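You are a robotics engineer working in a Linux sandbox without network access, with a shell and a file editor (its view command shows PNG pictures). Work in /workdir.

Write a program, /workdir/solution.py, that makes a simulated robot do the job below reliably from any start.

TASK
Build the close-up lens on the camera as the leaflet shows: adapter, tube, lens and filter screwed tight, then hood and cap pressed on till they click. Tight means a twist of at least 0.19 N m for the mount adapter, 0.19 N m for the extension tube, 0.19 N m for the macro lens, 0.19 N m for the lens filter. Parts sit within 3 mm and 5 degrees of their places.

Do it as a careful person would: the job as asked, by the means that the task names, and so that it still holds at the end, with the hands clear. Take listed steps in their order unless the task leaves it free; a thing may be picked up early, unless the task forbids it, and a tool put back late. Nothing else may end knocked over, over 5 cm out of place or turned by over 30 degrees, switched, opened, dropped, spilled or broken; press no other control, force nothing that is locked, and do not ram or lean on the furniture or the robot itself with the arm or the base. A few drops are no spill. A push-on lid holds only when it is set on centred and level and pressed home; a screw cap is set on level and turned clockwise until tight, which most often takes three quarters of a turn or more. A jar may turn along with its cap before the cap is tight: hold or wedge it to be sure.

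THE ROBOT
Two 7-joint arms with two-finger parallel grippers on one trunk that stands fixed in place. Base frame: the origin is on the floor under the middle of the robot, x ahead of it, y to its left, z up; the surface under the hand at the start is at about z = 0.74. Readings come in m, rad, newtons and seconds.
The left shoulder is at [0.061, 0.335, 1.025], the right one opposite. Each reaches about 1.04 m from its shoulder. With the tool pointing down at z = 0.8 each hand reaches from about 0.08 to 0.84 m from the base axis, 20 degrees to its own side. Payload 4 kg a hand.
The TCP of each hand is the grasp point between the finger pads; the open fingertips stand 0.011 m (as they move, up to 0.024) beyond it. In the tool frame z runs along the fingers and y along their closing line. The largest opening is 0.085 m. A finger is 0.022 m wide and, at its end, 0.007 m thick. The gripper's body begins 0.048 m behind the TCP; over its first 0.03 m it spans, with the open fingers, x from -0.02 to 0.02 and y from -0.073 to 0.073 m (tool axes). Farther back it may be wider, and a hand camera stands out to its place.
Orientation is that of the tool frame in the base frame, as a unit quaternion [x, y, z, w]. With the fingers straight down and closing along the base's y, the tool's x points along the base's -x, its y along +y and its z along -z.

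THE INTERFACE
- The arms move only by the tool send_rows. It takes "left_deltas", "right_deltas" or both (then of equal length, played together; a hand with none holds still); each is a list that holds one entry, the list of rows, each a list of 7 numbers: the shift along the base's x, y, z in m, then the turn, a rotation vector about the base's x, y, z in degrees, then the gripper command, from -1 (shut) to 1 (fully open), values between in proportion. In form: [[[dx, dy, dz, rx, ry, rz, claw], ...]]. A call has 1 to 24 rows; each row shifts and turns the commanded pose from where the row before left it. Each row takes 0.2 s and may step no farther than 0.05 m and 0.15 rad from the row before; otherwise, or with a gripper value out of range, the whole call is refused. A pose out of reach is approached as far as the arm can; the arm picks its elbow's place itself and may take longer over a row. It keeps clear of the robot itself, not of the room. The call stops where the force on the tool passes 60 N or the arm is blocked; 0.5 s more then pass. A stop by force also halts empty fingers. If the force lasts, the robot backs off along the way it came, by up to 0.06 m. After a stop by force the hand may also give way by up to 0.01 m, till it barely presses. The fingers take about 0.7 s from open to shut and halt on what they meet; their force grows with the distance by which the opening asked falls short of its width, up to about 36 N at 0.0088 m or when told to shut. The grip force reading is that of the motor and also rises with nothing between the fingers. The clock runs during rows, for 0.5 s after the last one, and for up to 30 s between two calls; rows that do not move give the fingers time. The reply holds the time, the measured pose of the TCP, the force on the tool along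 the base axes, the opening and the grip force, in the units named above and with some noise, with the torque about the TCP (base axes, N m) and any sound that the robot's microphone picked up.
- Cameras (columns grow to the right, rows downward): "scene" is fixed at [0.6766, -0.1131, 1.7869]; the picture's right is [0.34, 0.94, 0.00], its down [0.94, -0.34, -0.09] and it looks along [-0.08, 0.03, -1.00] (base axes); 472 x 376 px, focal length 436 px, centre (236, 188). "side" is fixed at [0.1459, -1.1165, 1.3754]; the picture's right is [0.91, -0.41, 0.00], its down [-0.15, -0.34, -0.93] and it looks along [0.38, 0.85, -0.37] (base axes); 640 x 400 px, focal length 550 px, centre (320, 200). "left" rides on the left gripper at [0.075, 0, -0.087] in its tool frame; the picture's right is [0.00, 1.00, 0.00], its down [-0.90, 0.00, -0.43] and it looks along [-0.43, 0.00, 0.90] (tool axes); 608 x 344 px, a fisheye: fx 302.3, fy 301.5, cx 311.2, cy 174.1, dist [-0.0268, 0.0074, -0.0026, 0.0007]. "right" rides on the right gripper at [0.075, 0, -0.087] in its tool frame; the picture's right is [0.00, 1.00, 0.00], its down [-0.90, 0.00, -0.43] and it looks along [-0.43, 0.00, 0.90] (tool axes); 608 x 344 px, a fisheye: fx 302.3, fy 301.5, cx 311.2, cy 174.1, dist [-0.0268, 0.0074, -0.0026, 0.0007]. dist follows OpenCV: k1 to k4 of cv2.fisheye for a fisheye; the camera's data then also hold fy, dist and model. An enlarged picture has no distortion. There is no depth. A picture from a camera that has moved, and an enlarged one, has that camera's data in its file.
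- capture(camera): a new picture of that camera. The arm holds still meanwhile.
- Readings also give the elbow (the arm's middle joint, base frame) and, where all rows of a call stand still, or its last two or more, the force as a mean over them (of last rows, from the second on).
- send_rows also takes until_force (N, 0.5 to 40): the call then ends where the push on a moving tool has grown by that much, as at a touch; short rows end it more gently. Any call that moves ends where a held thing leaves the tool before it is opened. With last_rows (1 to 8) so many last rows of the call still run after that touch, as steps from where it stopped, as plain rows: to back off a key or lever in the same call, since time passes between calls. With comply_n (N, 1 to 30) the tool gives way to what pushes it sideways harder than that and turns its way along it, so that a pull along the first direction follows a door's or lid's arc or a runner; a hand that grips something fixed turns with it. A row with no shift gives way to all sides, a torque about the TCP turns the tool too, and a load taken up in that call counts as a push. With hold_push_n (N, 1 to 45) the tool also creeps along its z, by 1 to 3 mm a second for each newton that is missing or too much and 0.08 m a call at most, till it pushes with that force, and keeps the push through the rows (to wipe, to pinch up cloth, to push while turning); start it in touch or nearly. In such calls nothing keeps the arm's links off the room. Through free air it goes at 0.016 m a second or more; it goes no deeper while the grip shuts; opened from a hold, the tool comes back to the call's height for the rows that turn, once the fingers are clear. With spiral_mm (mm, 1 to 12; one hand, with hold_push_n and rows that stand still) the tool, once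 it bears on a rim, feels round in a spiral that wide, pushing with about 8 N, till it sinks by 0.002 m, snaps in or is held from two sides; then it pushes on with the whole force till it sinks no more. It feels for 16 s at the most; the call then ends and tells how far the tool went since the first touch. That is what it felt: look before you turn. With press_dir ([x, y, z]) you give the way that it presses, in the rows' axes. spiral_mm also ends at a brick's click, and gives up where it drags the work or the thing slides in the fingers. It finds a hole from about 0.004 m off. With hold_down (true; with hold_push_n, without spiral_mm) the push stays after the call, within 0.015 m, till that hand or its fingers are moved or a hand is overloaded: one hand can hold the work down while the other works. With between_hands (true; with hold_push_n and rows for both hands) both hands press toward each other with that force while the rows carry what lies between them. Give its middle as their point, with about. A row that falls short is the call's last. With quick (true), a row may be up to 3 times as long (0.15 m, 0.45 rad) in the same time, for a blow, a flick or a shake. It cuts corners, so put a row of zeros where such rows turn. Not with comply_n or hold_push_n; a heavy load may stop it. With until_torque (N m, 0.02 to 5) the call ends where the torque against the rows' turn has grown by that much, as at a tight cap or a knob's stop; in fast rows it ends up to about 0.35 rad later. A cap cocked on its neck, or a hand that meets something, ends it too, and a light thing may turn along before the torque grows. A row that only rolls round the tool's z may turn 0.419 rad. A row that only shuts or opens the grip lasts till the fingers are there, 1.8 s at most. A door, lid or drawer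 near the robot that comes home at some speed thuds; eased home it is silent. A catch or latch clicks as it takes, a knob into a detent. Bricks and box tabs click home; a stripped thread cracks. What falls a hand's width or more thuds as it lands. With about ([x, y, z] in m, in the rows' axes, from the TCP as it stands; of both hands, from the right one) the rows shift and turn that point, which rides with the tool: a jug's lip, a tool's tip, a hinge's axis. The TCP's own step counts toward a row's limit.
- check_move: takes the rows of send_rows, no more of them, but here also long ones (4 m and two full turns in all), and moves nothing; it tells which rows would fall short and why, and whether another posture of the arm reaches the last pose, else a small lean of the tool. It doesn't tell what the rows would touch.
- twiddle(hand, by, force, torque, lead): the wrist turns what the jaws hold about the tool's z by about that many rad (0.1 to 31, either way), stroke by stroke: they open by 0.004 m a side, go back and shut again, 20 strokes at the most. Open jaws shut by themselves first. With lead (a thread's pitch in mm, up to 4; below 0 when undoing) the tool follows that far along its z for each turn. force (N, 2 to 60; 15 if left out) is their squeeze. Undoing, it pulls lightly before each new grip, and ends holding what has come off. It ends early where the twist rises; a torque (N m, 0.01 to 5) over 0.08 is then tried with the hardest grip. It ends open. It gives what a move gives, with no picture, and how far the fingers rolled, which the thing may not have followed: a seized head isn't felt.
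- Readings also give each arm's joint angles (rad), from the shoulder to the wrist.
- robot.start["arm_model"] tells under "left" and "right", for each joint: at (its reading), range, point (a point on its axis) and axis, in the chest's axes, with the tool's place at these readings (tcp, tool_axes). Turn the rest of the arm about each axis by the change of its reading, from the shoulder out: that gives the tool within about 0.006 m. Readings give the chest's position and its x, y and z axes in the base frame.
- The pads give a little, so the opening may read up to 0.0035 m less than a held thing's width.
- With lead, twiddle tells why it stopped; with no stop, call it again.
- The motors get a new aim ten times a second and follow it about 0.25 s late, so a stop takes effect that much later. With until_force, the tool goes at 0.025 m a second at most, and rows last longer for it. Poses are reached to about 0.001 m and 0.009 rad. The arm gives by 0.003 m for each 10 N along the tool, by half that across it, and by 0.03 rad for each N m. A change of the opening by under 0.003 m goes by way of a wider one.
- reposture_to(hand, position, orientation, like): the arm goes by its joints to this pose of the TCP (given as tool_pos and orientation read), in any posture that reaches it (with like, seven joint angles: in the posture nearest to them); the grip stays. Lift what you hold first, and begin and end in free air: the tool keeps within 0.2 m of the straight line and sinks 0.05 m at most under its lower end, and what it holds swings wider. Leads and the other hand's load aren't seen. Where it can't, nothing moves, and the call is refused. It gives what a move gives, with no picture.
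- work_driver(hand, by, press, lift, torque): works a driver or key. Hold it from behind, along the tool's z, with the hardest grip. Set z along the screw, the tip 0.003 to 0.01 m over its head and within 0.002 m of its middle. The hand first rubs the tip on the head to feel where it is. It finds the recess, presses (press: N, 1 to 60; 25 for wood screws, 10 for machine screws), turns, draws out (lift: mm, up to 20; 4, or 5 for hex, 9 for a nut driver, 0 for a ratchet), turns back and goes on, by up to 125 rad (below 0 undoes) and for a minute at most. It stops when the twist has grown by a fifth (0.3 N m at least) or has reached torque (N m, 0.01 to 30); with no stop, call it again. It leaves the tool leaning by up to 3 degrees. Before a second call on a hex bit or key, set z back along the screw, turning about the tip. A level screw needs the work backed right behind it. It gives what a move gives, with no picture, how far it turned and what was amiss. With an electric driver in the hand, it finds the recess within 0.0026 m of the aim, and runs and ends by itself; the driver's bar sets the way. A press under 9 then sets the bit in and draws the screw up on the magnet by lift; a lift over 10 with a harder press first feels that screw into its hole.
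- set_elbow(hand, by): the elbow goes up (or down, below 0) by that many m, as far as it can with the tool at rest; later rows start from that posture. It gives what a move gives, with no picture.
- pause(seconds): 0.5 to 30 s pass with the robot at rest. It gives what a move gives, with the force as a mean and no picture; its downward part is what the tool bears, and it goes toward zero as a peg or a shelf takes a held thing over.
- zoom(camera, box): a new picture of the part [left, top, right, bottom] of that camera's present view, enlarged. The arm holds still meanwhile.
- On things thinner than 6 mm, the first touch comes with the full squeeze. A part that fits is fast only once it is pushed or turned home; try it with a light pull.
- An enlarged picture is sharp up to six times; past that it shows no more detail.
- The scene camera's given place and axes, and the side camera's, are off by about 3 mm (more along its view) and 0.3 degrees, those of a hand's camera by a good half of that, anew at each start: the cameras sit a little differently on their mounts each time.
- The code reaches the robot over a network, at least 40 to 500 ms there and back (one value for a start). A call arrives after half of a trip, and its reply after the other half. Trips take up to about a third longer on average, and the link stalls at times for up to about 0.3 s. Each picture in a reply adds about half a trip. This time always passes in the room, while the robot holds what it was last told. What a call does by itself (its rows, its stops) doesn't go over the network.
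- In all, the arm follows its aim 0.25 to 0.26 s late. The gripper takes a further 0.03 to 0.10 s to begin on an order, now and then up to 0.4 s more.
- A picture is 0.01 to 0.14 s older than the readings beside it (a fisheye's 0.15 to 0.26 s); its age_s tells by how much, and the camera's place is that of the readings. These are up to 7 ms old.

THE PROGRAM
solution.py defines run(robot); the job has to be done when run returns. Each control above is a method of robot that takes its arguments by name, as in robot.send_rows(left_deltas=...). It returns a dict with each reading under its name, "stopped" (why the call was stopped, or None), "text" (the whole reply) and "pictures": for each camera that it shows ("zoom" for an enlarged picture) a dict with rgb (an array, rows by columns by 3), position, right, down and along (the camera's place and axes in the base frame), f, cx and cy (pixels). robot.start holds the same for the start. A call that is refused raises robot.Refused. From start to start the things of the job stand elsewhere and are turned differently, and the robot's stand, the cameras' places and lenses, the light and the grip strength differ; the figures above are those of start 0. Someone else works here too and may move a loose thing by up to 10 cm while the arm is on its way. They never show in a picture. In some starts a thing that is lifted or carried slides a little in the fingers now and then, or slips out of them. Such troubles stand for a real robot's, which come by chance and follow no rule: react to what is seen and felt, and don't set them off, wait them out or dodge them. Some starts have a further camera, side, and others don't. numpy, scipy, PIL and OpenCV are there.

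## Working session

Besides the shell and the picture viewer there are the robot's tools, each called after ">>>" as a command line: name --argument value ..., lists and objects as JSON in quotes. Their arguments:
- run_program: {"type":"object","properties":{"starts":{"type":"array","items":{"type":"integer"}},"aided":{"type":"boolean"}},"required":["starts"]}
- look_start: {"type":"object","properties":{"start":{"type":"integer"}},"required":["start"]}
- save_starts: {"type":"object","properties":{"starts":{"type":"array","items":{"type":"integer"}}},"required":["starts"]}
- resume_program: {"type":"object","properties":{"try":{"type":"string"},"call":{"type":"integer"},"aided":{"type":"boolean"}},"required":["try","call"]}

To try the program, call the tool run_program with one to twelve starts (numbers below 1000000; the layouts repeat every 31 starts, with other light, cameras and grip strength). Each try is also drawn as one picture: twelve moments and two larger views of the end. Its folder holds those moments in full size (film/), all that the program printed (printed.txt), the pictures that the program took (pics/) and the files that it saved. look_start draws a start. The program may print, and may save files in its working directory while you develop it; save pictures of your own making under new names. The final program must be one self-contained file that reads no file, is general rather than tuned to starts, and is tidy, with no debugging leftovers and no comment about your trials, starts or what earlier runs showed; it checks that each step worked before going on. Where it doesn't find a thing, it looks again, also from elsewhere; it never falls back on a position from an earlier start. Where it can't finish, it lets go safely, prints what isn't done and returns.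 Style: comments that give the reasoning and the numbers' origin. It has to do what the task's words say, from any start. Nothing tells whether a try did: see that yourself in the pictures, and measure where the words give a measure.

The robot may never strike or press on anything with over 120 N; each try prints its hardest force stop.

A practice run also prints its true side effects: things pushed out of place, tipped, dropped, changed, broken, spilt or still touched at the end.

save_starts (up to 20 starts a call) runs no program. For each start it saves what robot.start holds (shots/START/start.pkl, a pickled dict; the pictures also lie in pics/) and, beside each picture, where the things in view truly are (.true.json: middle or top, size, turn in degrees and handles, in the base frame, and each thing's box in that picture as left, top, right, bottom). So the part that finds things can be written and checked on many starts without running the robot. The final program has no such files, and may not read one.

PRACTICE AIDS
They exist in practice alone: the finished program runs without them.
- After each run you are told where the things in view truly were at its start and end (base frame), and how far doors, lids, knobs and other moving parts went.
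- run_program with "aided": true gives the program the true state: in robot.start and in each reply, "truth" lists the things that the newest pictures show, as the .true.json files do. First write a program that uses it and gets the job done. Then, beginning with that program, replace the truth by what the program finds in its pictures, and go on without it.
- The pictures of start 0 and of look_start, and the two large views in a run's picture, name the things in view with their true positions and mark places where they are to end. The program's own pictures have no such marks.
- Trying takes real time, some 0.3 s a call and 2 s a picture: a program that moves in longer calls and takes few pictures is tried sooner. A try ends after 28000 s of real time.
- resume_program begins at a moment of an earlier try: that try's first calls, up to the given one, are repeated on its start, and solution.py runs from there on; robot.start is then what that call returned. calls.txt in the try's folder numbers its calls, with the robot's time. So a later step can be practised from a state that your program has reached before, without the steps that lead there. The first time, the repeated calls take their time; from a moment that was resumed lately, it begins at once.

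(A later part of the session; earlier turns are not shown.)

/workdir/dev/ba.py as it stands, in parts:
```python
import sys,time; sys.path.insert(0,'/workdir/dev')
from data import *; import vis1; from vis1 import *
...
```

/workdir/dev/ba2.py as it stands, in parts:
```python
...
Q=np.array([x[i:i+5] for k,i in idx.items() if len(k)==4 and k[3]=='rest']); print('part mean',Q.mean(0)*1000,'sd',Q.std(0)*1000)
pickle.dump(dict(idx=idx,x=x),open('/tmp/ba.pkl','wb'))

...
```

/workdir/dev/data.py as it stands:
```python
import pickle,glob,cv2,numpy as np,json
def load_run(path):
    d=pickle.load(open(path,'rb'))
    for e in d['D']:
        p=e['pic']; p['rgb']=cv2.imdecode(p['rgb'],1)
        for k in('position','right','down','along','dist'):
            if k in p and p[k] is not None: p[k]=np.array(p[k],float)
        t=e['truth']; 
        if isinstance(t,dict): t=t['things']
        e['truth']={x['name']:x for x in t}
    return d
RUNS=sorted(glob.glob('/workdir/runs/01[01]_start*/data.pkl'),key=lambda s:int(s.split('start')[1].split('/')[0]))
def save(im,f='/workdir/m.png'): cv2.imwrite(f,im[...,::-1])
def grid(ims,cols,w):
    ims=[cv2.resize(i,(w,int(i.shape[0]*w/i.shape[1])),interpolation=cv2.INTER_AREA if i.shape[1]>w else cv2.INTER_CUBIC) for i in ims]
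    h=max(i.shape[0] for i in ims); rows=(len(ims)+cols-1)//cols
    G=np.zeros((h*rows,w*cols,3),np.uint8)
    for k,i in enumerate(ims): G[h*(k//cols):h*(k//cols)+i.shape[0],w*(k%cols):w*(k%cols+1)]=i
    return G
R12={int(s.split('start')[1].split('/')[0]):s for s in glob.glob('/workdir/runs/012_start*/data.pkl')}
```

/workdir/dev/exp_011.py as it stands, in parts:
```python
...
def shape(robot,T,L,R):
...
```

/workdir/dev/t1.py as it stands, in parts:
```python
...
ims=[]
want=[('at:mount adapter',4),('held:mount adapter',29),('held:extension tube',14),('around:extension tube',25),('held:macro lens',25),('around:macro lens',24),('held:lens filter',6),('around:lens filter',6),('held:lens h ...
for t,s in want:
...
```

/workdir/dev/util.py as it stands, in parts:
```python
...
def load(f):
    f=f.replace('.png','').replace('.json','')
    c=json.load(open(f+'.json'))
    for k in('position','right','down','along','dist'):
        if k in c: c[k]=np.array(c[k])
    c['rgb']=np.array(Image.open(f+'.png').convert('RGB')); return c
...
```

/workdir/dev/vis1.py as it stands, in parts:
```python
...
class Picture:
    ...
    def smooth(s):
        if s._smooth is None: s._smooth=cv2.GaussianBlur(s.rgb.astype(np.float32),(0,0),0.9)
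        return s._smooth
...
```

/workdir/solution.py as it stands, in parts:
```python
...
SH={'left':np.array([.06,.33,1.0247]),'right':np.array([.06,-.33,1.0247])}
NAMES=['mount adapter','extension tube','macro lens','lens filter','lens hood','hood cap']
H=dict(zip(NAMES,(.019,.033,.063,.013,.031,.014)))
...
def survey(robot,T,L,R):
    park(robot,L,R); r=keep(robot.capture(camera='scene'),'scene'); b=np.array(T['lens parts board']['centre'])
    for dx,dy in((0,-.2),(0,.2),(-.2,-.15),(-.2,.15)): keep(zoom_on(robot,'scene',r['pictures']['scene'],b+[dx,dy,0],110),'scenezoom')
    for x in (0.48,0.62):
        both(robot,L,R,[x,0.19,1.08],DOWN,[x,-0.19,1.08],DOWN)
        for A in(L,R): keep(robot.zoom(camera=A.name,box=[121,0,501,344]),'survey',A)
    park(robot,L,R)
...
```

View /workdir/m.png

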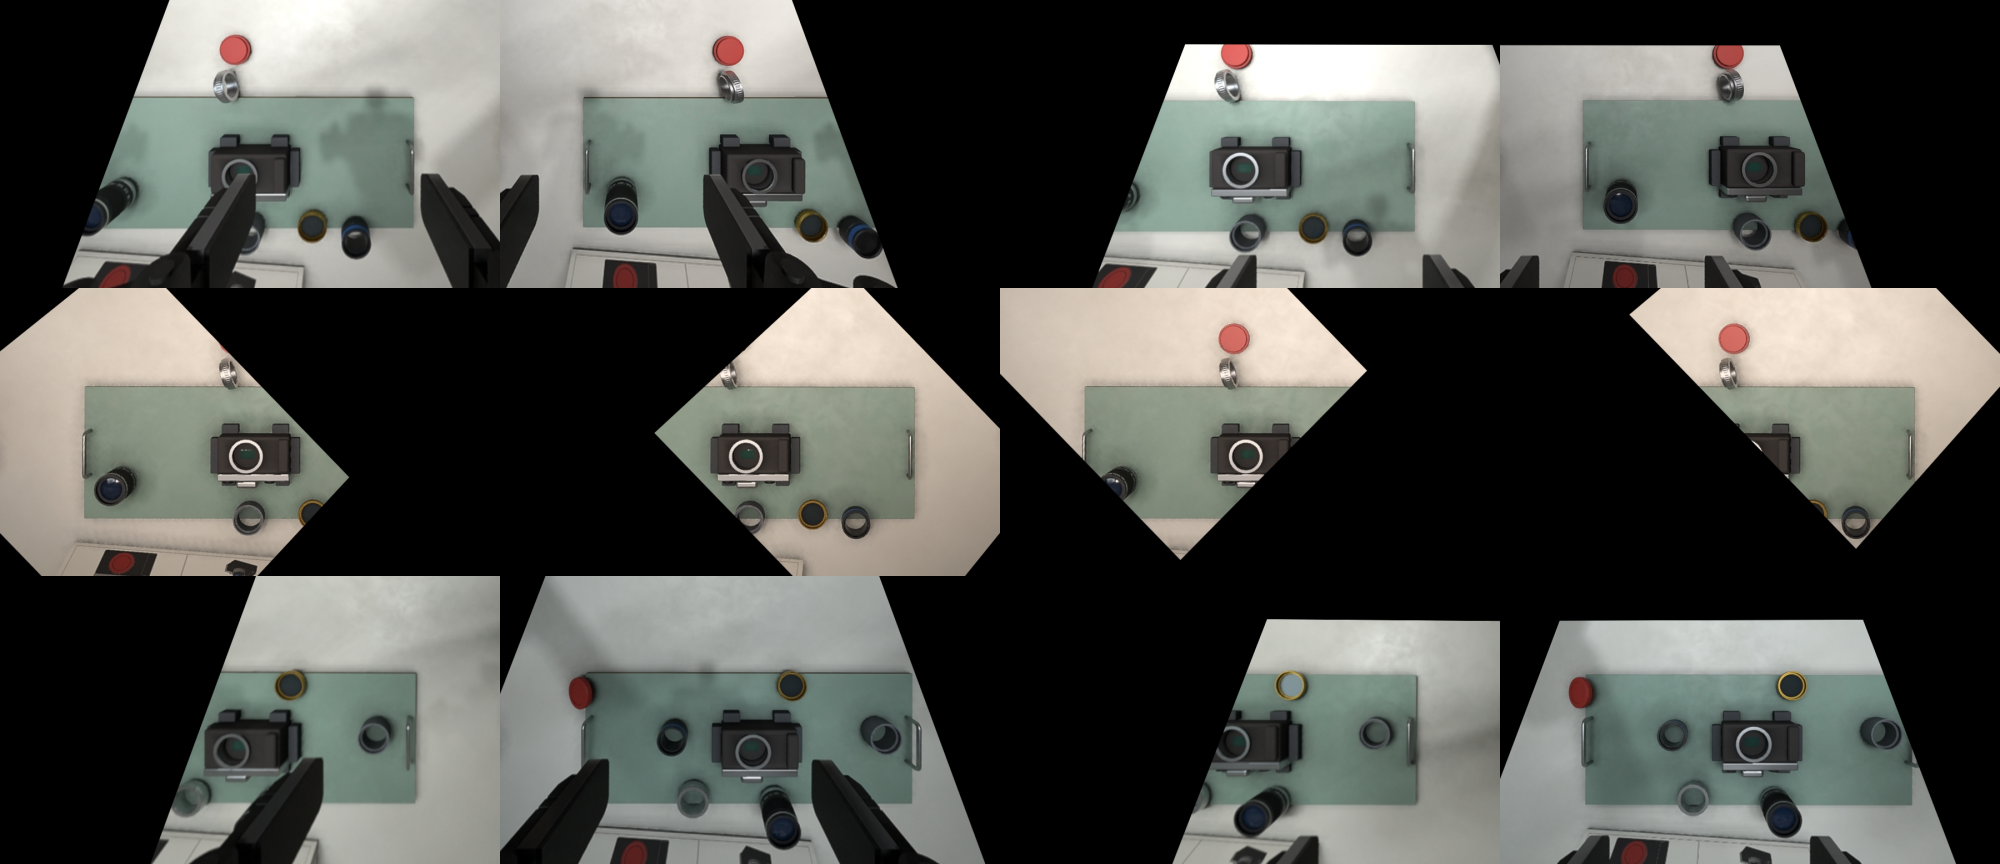

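```bash
mkdir -p /workdir/src; cd /workdir/src; cat > 00_head.py <<'E'
"""Build the close-up lens: screw on adapter, tube, lens and filter, then click on hood and cap.

All six parts are bodies of revolution, so one model serves throughout: the circles (rims) that a
part shows as edges in a picture. The hand cameras are first calibrated on the camera's mount. Each
part is then found, gripped, measured in the hand, set into the part below, let go, looked at, and
fastened with an upright grip. Whatever goes wrong on the way raises a Setback, after which the
part is looked for again and the work goes on from where it lies.

Lengths are in metres unless multiplied by MM, angles in degrees unless said otherwise.
"""
import itertools

import cv2
import numpy as np
from scipy.spatial.transform import Rotation

MM = 0.001
UP = np.array([0.0, 0.0, 1.0])
RANDOM = np.random.default_rng(0)


class Setback(Exception):
    """A step did not work out; the job can go on after a new look."""


class Hopeless(Exception):
    """The job cannot be finished."""


# ------------------------------------------------------------------------------------- geometry

def unit(v):
    return v / np.linalg.norm(v, axis=-1, keepdims=True)


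def length(v):
    return np.linalg.norm(v, axis=-1)


def angle(a, b):
    return np.degrees(np.arccos(np.clip((a * b).sum(-1), -1, 1)))


def frame(z, towards=(1.0, 0.0, 0.0)):
    """Rows x, y, z of a frame with this z, its x on the side of `towards`."""
    y = unit(np.cross(z, np.add(towards, [3e-7, 2e-7, 1e-7])))
    return np.stack([np.cross(y, z), y, z], -2)


def turn(axis, degrees):
    """Rotation matrices about a unit axis."""
    return Rotation.from_rotvec(np.radians(degrees)[..., None] * np.asarray(axis)).as_matrix()


def swing(a, b):
    """The smallest rotation that takes direction a to direction b."""
    return turn(unit(np.cross(a, b) + [1e-12, 0, 0]), angle(a, b))


def circles(rings, count):
    """Points and tangents on circles about the z axis, each given as (radius, z)."""
    around = (np.arange(count) + 0.5) * 2 * np.pi / count
    cos, sin = np.tile(np.cos(around), len(rings)), np.tile(np.sin(around), len(rings))
    radius, z = np.repeat(rings, count, 0).T
    return np.c_[radius * cos, radius * sin, z], np.c_[-sin, cos, 0 * cos]


class Pose:
    """Where a part is: its middle, and its axis from spigot to socket."""

    def __init__(self, middle, axis=UP):
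        self.middle = np.array(middle, float)
        self.axis = unit(np.array(axis, float))

    @property
    def tilt(self):
        return angle(self.axis, UP)

    def out_of(self, position, rotation):
        """This pose, given in a tool's frame, in the base frame."""
        return Pose(position + rotation @ self.middle, rotation @ self.axis)

    def into(self, position, rotation):
        """This pose, given in the base frame, in a tool's frame."""
        return Pose((self.middle - position) @ rotation, self.axis @ rotation)

E
cat > 10_parts.py <<'E'

# ---------------------------------------------------------------------------------------- parts

SPIGOT = 5 * MM    # the narrower foot of each part, which goes into the part below
THREAD = 3 * MM    # a part that is set in but not yet screwed stands this much higher


class Part:
    """A body of revolution. Its section and rims are (radius, height over the foot) in mm."""

    CELL = 0.2 * MM

    def __init__(self, name, colour, screwed, section, rims):
        self.name, self.colour, self.screwed = name, colour, screwed
        section = np.array(section, float) * MM
        self.radius, self.height = section.max(0)
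        self.rims = np.array(rims, float) * MM - [0, self.height / 2]
        # The section as a bitmap, shrunk by 0.6 mm so that a rim does not hide itself.
        solid = np.zeros((int(self.height / self.CELL) + 4, int(self.radius / self.CELL) + 4), np.uint8)
        cv2.fillPoly(solid, [np.round(section / self.CELL + [0, 1]).astype(np.int32)], 1)
        self.solid = cv2.erode(solid, np.ones((7, 7), np.uint8))

    def skin(self, pose, step=4 * MM):
        """Points on the cylinder that encloses the part."""
        half = self.height / 2
        flank = [(self.radius, z) for z in np.linspace(-half, half, int(self.height / step) + 2)]
        ends = [(r, z) for r in np.arange(0, self.radius, step) for z in (-half, half)]
        points, _ = circles(flank + ends, int(2 * np.pi * self.radius / step))
        return pose.middle + points @ frame(pose.axis)

    def drop(self, axis):
        """How far the lowest point lies under the middle, for any direction of the axis."""
        cos = np.asarray(axis)[..., 2:]
        return (self.rims[:, 0] * np.sqrt(np.maximum(1 - cos ** 2, 0)) - self.rims[:, 1] * cos).max(-1)

    def edges(self, pose, eye, count=48):
        """Points and tangents of the rims and flanks that show from `eye`."""
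        axes = frame(pose.axis, eye - pose.middle)
        eye = axes @ (eye - pose.middle)
        points, tangents = circles(self.rims, count)
        steps = np.arange(1.2 * MM, np.hypot(2 * self.radius, self.height), 1.2 * MM)
        ray = points[:, None] + steps[:, None] * unit(eye - points)[:, None]
        row = np.clip((ray[..., 2] + self.height / 2) / self.CELL + 1.5, 0, self.solid.shape[0] - 1)
        column = np.minimum(length(ray[..., :2]) / self.CELL + 0.5, self.solid.shape[1] - 1)
        free = ~self.solid[row.astype(int), column.astype(int)].any(1)
        points, tangents = points[free], tangents[free]
        if eye[0] > 1.2 * self.radius:
            radius = self.radius + 0.2 * MM    # knurls stand out by this much
            step = 2 * np.pi * radius / count * length(eye) / eye[0]
            x = radius ** 2 / eye[0]
            flanks = [(x, side * np.sqrt(radius ** 2 - x ** 2), z - self.height / 2) for side in (-1, 1)
                      for z in np.arange(SPIGOT + step / 2, self.height - step / 4, step)]
            points = np.r_[points, np.reshape(flanks, (-1, 3))]
            tangents = np.r_[tangents, np.tile(UP, (len(flanks), 1))]
        return pose.middle + points @ axes, tangents @ axes


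def ring_section(bore, spigot, radius, height, socket):
    """Section of a ring with a spigot below and a 6 mm deep socket above."""
    return [(bore, 0), (spigot - 1, 0), (spigot, 1), (spigot, 5), (radius, 5), (radius, height),
            (socket, height), (socket, height - 6), (bore, height - 6)]


# The sizes were measured in close pictures of the parts from several sides, to about 0.1 mm.
ADAPTER = Part("mount adapter", "silver", True, ring_section(20.8, 23.1, 28, 19, 21.6),
               [(21, 0), (23.1, 0.9), (27.9, 5.4), (27.45, 19), (21.9, 19), (20.8, 12.7)])
TUBE = Part("extension tube", "black", True, ring_section(18.8, 21, 25, 33, 21.6),
            [(18.8, 0), (21.1, 0.9), (24.9, 5.4), (24.9, 32.4), (21.6, 32.1), (18.8, 26.8),
             (25.1, 22.9), (25.1, 29.1)])    # the last two bound its blue band
LENS = Part("macro lens", "black", True,
            [(0, 1.5), (18.8, 1.5)] + ring_section(18.8, 21, 27, 63, 23.7) + [(18.8, 55), (0, 55)],
            [(18.8, 0.6), (21.1, 1.5), (26.95, 6.2), (26.9, 62.3), (24, 62.8), (18.7, 56.7),
             (27.3, 7.8), (27.35, 13.2), (27.2, 55.85), (27.2, 58.5)])    # and its two bright bands
FILTER = Part("lens filter", "gold", True,
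              [(0, 2), (20.75, 2)] + ring_section(20.75, 23.1, 26, 13, 23.7) + [(20.75, 5), (0, 5)],
              [(20.7, 0), (23, 1), (25.95, 4.9), (25.45, 13), (24, 12.8), (20.75, 6.7)])
HOOD = Part("lens hood", "black", False, ring_section(20.75, 23.1, 27, 31, 24.5),
            [(20.8, 0.3), (23.1, 1.2), (26.9, 5.8), (26.85, 30.75), (24.55, 30.25), (20.75, 25)])
CAP = Part("hood cap", "red", False,
           [(0, 0), (23, 0), (24.1, 1), (24.1, 5), (28, 5), (28, 13), (26, 14), (0, 14)],
           [(24.05, 0.8), (27.75, 4.8), (27.7, 12.85), (20, 13.7)])
MOUNT = Part("camera's mount", "silver", False, [(23.2, 0), (29, 0), (29, 2), (24, 2), (23.2, 1.2)],
             [(28.95, 2), (24.15, 2)])
PARTS = [ADAPTER, TUBE, LENS, FILTER, HOOD, CAP]    # in the leaflet's order


# -------------------------------------------------------------------------------------- gripper

def fingertip(opening):
    """How far the fingertips stand beyond the TCP: 11 mm when open, 24 mm when shut, and between
    these they swing on links of 57 mm."""
    return np.sqrt((57 * MM) ** 2 - (opening / 2 - 6.2 * MM) ** 2) - 33 * MM


def gripper_blocks(opening):
    """The gripper as blocks of eight corners in the tool frame, the fingers' blocks first.

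    Sizes are from the robot's description and from pictures of one hand taken by the other.
    Each solid is a run of sections (z, x from, x to, y from, y to) in mm."""
    inner, tip = opening / 2 / MM, fingertip(opening) / MM
    finger = np.array([(tip, -11, 11, inner, inner + 7), (tip - 7, -11, 11, inner, inner + 14),
                       (tip - 36, -11, 11, inner, inner + 17), (tip - 46, -17, 17, inner - 8, inner + 34),
                       (-85, -17, 17, 0, 70)])
    solids = [finger, finger * [1, 1, 1, -1, -1],
              [(-48, -20, 20, -40, 40), (-73, -36, 36, -36, 36), (-200, -36, 36, -36, 36),
               (-310, -50, 50, -50, 50)],
              [(-83, -55, -30, -30, 30), (-119, -55, -30, -30, 30)],
              [(-86, 36, 98, -15, 15), (-116, 36, 98, -15, 15), (-142, 36, 79, -52, 52), (-166, 36, 79, -52, 52)]]
    return MM * np.array([[[(x0, y0, z), (x1, y0, z), (x1, y1, z), (x0, y1, z)] for z, x0, x1, y0, y1 in pair]
                          for solid in solids for pair in zip(solid, solid[1:])])


def gripper_skin(opening):
    """Points on the gripper's sides, 5 mm apart at the pads and wider apart farther back."""
    points = []
    for front, back in gripper_blocks(opening):
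        step = 5 * MM + max(-front[0, 2], 0) / 6
        for corners in np.linspace(front, back, int((front[0, 2] - back[0, 2]) / step) + 2):
            for a, b in zip(corners, np.roll(corners, 1, 0)):
                points.extend(np.linspace(a, b, int(length(b - a) / step) + 1, endpoint=False))
    return np.array(points)

E
cat > 20_vision.py <<'E'

# ------------------------------------------------------------------------------------- pictures

FAINT = 0.03    # an edge whose brightness changes by this share per pixel counts half


class Picture:
    """A picture without distortion, and a mask of the pixels that must not be used."""

    def __init__(self, shot, correction=0.0):
        self.rgb = np.asarray(shot["rgb"], np.float32)
        self.smooth = cv2.GaussianBlur(self.rgb, (0, 0), 0.9)
        self.eye = np.array(shot["position"], float) + correction
        lens = np.array([[shot["f"], 0, shot["cx"]], [0, shot["f"], shot["cy"]], [0, 0, 1]])
        self.matrix = lens @ np.array([shot["right"], shot["down"], shot["along"]], float)
        self.usable = np.zeros(self.rgb.shape[:2], np.uint8)
        self.usable[3:-3, 3:-3] = 1

    def project(self, points):
        q = (points - self.eye) @ self.matrix.T
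        return q[..., :2] / np.maximum(q[..., 2:], 1e-3)

    def on_level(self, pixels, z):
        """The points at height z that show at these pixels."""
        rays = np.c_[pixels, np.ones(len(pixels))] @ np.linalg.inv(self.matrix).T
        return self.eye + rays * (z - self.eye[2]) / rays[:, 2:]

    def hide(self, points):
        """Mask what a convex thing with these points covers."""
        hull = cv2.convexHull(self.project(points).astype(np.int32))
        cv2.fillConvexPoly(self.usable, hull, 0)
        cv2.polylines(self.usable, [hull], True, 0, 7)

    @staticmethod
    def sample(image, pixels):
        values = cv2.remap(image, pixels.reshape(len(pixels), -1, 2).astype(np.float32), None, cv2.INTER_LINEAR)
        return values.reshape(pixels.shape[:-1] + image.shape[2:])

    def crossings(self, points, tangents, reach):
        """Look for edges on a line across each usable point of a model's outline.

        Returns the points, the directions in space in which a shift shows, and for the eight best
        edges on each line the shift (m) that would bring the point there and a strength (0 to 1)."""
        pixels = self.project(points)
        keep = self.sample(self.usable, pixels[:, None])[:, 0] > 0
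        keep &= np.abs((unit(points - self.eye) * tangents).sum(1)) < 0.95
        if keep.sum() < 8:
            return None
        points, tangents, pixels = points[keep], tangents[keep], pixels[keep]
        normals = unit(np.cross(points - self.eye, tangents))
        along = unit(self.project(points + 0.1 * MM * tangents) - pixels)
        across = np.c_[-along[:, 1], along[:, 0]]
        scale = ((self.project(points + 0.1 * MM * normals) - pixels) * across).sum(1) / (0.1 * MM)
        typical = np.median(np.abs(scale))
        steps = np.arange(-int(reach * typical) - 6, int(reach * typical) + 7)
        width = max(1.0, 0.35 * MM * typical)
        strip = self.sample(self.smooth, pixels[:, None, None] + steps[:, None, None] * across[:, None, None]
                            + width * np.arange(-2, 3)[:, None] * along[:, None, None])
        line = strip.mean(2)
        change = length(line[:, 2:] - line[:, :-2]) / 2
        # An edge that runs askew also changes along the outline; that share does not count.
        askew = length(strip[:, 1:-1, 3:].mean(2) - strip[:, 1:-1, :2].mean(2)) / (3 * width)
        contrast = (np.maximum(change - askew, 0) / np.sqrt(3) / (line[:, 1:-1].mean(2) + 20))[:, 1:-1]
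        before, here, after = change[:, :-2], change[:, 1:-1], change[:, 2:]
        strength = ((here > before) & (here >= after)) * contrast ** 2 / (contrast ** 2 + FAINT ** 2)
        peak = steps[2:-2] + 0.5 * (before - after) / np.minimum(before - 2 * here + after, -1e-6)
        best = np.argsort(-strength, 1)[:, :8]
        return (points, normals, np.take_along_axis(peak, best, 1) / scale[:, None],
                np.take_along_axis(strength, best, 1))


def fit(part, guess, pictures, shift=3 * MM, tilt=6.0, blur=0.3 * MM):
    """Fit a part's rims to the pictures' edges, near a guess that is good to about shift and tilt.

    Returns the pose and its quality: the share of the outline that lies within blur of an edge."""
    spread = np.r_[np.broadcast_to(shift, 3), np.radians([tilt, tilt])]
    sides = frame(guess.axis)[:2]
    state, pose, quality = np.zeros(5), guess, 0.0
    for wide in (1.0, 0.35):
        reach = wide * (2 * spread[:3].max() + spread[3] * part.radius) + 3 * blur
        found = [picture.crossings(*part.edges(pose, picture.eye), reach) for picture in pictures]
        if not any(found):
            return guess, 0.0
        points, normals, shifts, strengths = map(np.concatenate, zip(*filter(None, found)))
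        lever = np.c_[normals, np.cross(points - pose.middle, normals) @ sides.T]
        rows = np.arange(len(points))

        # Rims lie close together, so plain descent can lock on the wrong one. A population of
        # poses is narrowed down first, on ever sharper tables of the edges along each line.
        best, scatter = np.zeros((1, 5)), np.diag((wide * spread) ** 2)
        for soft in np.geomspace(max(reach / 8, blur), max(reach / 24, blur), 3):
            grid = np.arange(-reach, reach, soft / 2)
            table = (strengths[:, None] * np.exp(-0.5 * ((grid[:, None] - shifts[:, None]) / soft) ** 2)).max(2)
            table -= 0.5 * table.mean(1, keepdims=True)
            table[:, [0, -1]] = 0
            for _ in range(3):
                noise = RANDOM.standard_normal((300, 5)) @ np.linalg.cholesky(scatter).T
                tried = np.r_[best, best[RANDOM.integers(len(best), size=300)] + noise]
                at = np.clip((tried @ lever.T + reach) / (soft / 2) + 0.5, 0, len(grid) - 1).astype(int)
                score = table[rows, at].mean(1) - 0.01 * (((state + tried) / spread) ** 2).sum(1)
                best = tried[np.argsort(-score)[:20]]
                scatter = 0.6 * np.cov(best.T) + np.diag((0.04 * wide * spread) ** 2)

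        # Least squares on the nearest edges then gives the last tenths of a millimetre.
        step = best[0]
        for _ in range(6):
            errors = shifts - (lever @ step)[:, None]
            match = strengths * np.exp(-0.5 * (errors / blur) ** 2)
            weight = match.max(1) / blur ** 2 / len(points)
            pull = lever.T @ (weight * errors[rows, match.argmax(1)]) - 0.002 * (state + step) / spread ** 2
            step = step + np.linalg.solve((lever.T * weight) @ lever + np.diag(0.002 / spread ** 2), pull)
        state = state + step
        pose = Pose(guess.middle + state[:3], Rotation.from_rotvec(state[3:] @ sides).apply(guess.axis))
        quality = match.max(1).sum() / max(len(points), 40)
    return pose, quality

E
cd ..; cat > build.py <<'E'
import glob,sys
src=''.join(open(f).read() for f in sorted(glob.glob('/workdir/src/*.py'))).rstrip()+'\n'
open('/workdir/dev/sol.py','w').write(src)
if len(sys.argv)>1:
    if sys.argv[1]!='final': src+=open('/workdir/dev/%s.py'%sys.argv[1]).read()
    open('/workdir/solution.py','w').write(src)
E
python3 build.py; cat > dev/dv.py <<'E'
import sys,time; sys.path.insert(0,'/workdir/dev')
from data import *; from sol import *; import sol
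np.set_printoptions(precision=3,suppress=True,linewidth=200)
Pose.__repr__=lambda s:'(%.1f %.1f %.1f tilt %.1f az %.0f)'%(*(s.middle*1000),s.tilt,np.degrees(np.arctan2(s.axis[1],s.axis[0])))
BY={p.name:p for p in PARTS}
def pic(e):
    p=Picture(e['pic'])
    if e.get('hand'):
        R=Rotation.from_quat(e['q']).as_matrix()
        for b in gripper_blocks(float(e.get('w') or 0.085))[:8]: p.hide(e['p']+b.reshape(-1,3)@R.T)
    return p
def bright(rgb,g=0.5):
    x=rgb.astype(np.float32); return (255*np.clip(x/max(np.percentile(x,97),1),0,1)**g).astype(np.uint8)
def draw(part,pose,p,pixel=0.0002,size=400,txt=''):
    d=pose.middle-p.eye; A=frame(unit(d),np.linalg.inv(p.matrix)[:,0]); f=length(d)/pixel
    Hm=np.array([[f,0,size/2],[0,f,size/2],[0,0,1]])@A@np.linalg.inv(p.matrix)
    im=bright(np.clip(cv2.warpPerspective(p.rgb*(0.6+0.4*p.usable[...,None]),Hm,(size,size),flags=cv2.INTER_CUBIC),0,255))
    P,_=part.edges(pose,p.eye)
    for u,v in cv2.perspectiveTransform(p.project(P)[None],Hm)[0]: cv2.circle(im,(int(u*16),int(v*16)),16,(0,255,0),-1,cv2.LINE_AA,4)
    cv2.putText(im,txt,(3,14),0,.45,(255,0,255),1,cv2.LINE_AA)
    return im
E
cat > /tmp/a.py <<'E'
import sys; sys.path.insert(0,'dev')
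from dv import *
print(len(gripper_skin(.06)))
ims=[]
d=load_run(R12[29])
for t in('survey','hover:mount adapter','held:mount adapter'):
    p=pic([e for e in d['D'] if e['tag']==t][0]); im=bright(p.rgb); im[p.usable==0,1]=160; ims.append(im)
save(grid(ims,3,500))
import collections
C=collections.defaultdict(list)
for path in RUNS+[R12[21],R12[29],R12[16]]:
    d=load_run(path)
    for e in d['D']:
        if e['tag'] not in('survey','scenezoom'): continue
        p=pic(e); white=np.percentile(p.smooth[p.usable>0],85,axis=0)
        for n,t in e['truth'].items():
            if n in BY and t['tilt']==0:
                P,_=BY[n].edges(Pose(t['centre']),p.eye); uv=p.project(P); k=p.sample(p.usable,uv[:,None])[:,0]>0
                if k.mean()>.9: C[n].append(p.sample(p.smooth,uv[k][:,None])[:,0]/white)
        b=np.array(d['T']['lens parts board']['centre']); uv=p.project(b*[1,1,0]+[0,0,.751]+np.random.uniform(-1,1,(200,3))*[.11,.28,0]); k=p.sample(p.usable,uv[:,None])[:,0]>0
        if k.sum()>20: C['board'].append(p.sample(p.smooth,uv[k][:,None])[:,0]/white)
for n,L in C.items():
    F={'lum':lambda c:c.mean(1),'r/g':lambda c:(c[:,0]+.03)/(c[:,1]+.03),'g/b':lambda c:(c[:,1]+.03)/(c[:,2]+.03)}
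    print(n,len(L))
    for k,f in F.items(): print('   ',k,'p25',np.percentile([np.percentile(f(c),25) for c in L],[0,10,50,90,100]),'p75',np.percentile([np.percentile(f(c),75) for c in L],[0,10,50,90,100]))
E
python3 /tmp/a.py
```

```text
1192
mount adapter 36
    lum p25 [0.23  0.321 0.402 0.624 0.942] p75 [0.353 0.467 0.63  1.123 1.472]
    r/g p25 [0.851 0.859 0.893 0.986 0.999] p75 [0.925 0.932 0.974 1.    1.009]
    g/b p25 [0.918 0.956 0.973 0.993 1.006] p75 [0.947 0.984 1.02  1.039 1.055]
lens filter 43
    lum p25 [0.153 0.187 0.279 0.529 0.756] p75 [0.269 0.298 0.411 0.731 1.281]
    r/g p25 [0.878 0.929 1.025 1.096 1.126] p75 [1.008 1.134 1.174 1.211 1.231]
    g/b p25 [1.009 1.067 1.219 1.487 1.563] p75 [1.18  1.627 1.749 1.917 2.218]
lens hood 38
    lum p25 [0.212 0.233 0.277 0.348 0.442] p75 [0.366 0.381 0.452 0.533 0.622]
    r/g p25 [0.876 0.88  0.906 0.94  0.962] p75 [0.929 0.943 0.961 0.984 0.993]
    g/b p25 [0.92  0.941 0.946 0.952 0.961] p75 [0.986 0.99  1.001 1.016 1.026]
board 92
    lum p25 [0.217 0.355 0.481 0.557 0.697] p75 [0.55  0.585 0.642 0.766 0.872]
    r/g p25 [0.844 0.849 0.855 0.865 0.877] p75 [0.864 0.868 0.881 0.925 0.971]
    g/b p25 [0.999 1.023 1.036 1.043 1.045] p75 [1.029 1.043 1.05  1.055 1.062]
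extension tube 21
    lum p25 [0.115 0.141 0.166 0.218 0.244] p75 [0.203 0.269 0.305 0.39  0.5  ]
    r/g p25 [0.819 0.84  0.86  0.887 0.899] p75 [0.886 0.896 0.966 0.998 1.012]
    g/b p25 [0.866 0.888 0.932 0.97  0.977] p75 [0.996 1.002 1.018 1.032 1.044]
macro lens 37
    lum p25 [0.142 0.154 0.193 0.266 0.318] p75 [0.273 0.318 0.377 0.46  0.606]
    r/g p25 [0.852 0.858 0.872 0.903 0.918] p75 [0.933 0.945 0.974 0.995 1.008]
    g/b p25 [0.931 0.936 0.954 0.972 0.982] p75 [1.007 1.014 1.033 1.043 1.047]
hood cap 33
    lum p25 [0.237 0.293 0.381 0.489 0.657] p75 [0.366 0.42  0.477 0.592 0.8  ]
    r/g p25 [0.897 1.146 1.341 1.558 1.68 ] p75 [1.883 2.15  2.428 2.646 2.713]
    g/b p25 [0.986 1.014 1.036 1.051 1.066] p75 [1.016 1.042 1.066 1.086 1.105]
```

View /workdir/m.png

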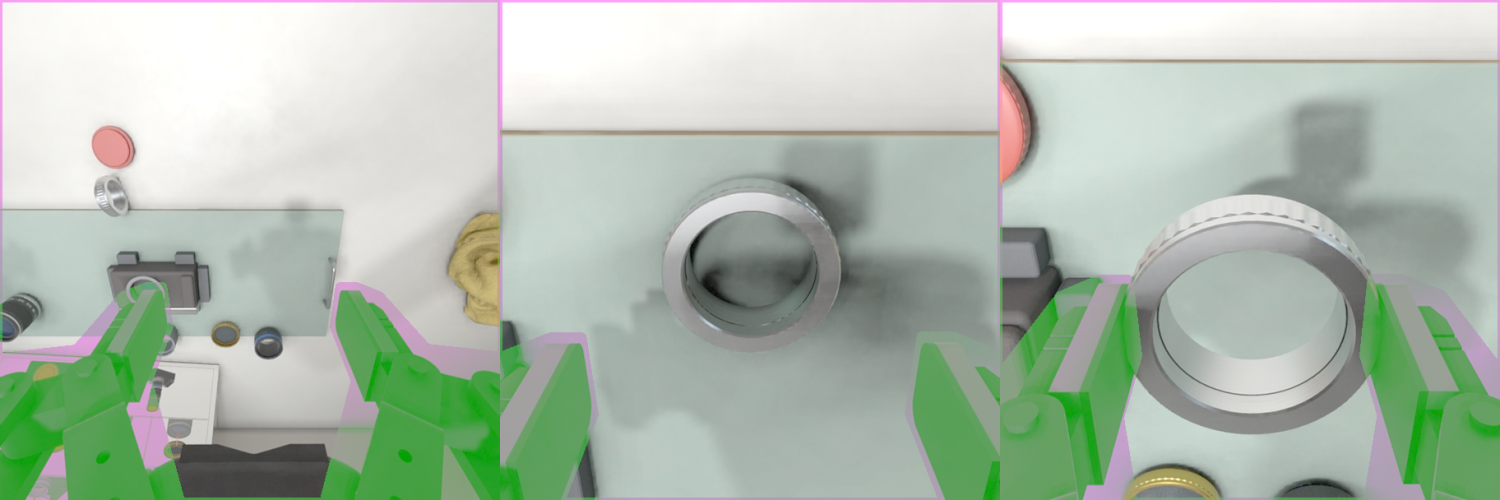

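```bash
cd /workdir; cat > /tmp/a.py <<'E'
import sys; sys.path.insert(0,'dev')
from dv import *
ba=pickle.load(open('/tmp/ba.pkl','rb'))
def cal(path,e):
    p=e['pic']; k=(path,e['hand']); 
    if k in ba['idx']:
        x=ba['x'][ba['idx'][k]:][:7]; A=np.array([p['right'],p['down'],p['along']]); p['position']=p['position']+x[:3]@A
        A=Rotation.from_rotvec(x[3:6]@A).apply(A); p['right'],p['down'],p['along']=A
    return Picture(p)
def ortho(p,o,z,px,size):
    A=np.c_[[0,px,0],[px,0,0],np.r_[o,z]-p.eye]
    return cv2.warpPerspective(p.rgb,p.matrix@A,size,flags=cv2.INTER_CUBIC|cv2.WARP_INVERSE_MAP)
path=R12[21]; d=load_run(path); b=np.array(d['T']['lens parts board']['centre'])[:2]
P=[cal(path,e) for e in d['D'] if e['tag']=='survey']; C=[cal(path,e) for e in d['D'] if e['tag']=='calib']
def gridded(im,o,px,st):
    im=bright(np.clip(im,0,255),.6)
    for k in range(-40,40):
        u=int((k*st-o[1])/px); v=int((k*st-o[0])/px)
        cv2.line(im,(u,0),(u,12),(255,0,0)); cv2.line(im,(0,v),(12,v),(255,0,0))
        if k%2==0: cv2.putText(im,str(round(k*st*1000)),(u-8,24),0,.35,(255,0,0)); cv2.putText(im,str(round(k*st*1000)),(14,v+4),0,.35,(255,0,0))
    return im
ims=[]
o=np.array([-.08,-.08])
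for z in(.772,.78,.79):
    a=[ortho(p,b+o,z,.0003,(640,520)) for p in (C[0],C[4])]
    ims.append(gridded((a[0]+a[1])/2,o,.0003,.01))
for o,ps in(((-.08,.2),(0,2)),((-.08,-.38),(1,3))):
    o=np.array(o); a=[ortho(P[k],b+o,.778,.0003,(640,520)) for k in ps]; ims.append(gridded((a[0]+a[1])/2,o,.0003,.01))
o=np.array([.1,-.36]); ims.append(gridded(ortho(P[3],b+o,.74,.001,(640,520)),o,.001,.02))
save(grid(ims,3,640))
E
python3 /tmp/a.py
```

```text
(no output)
```

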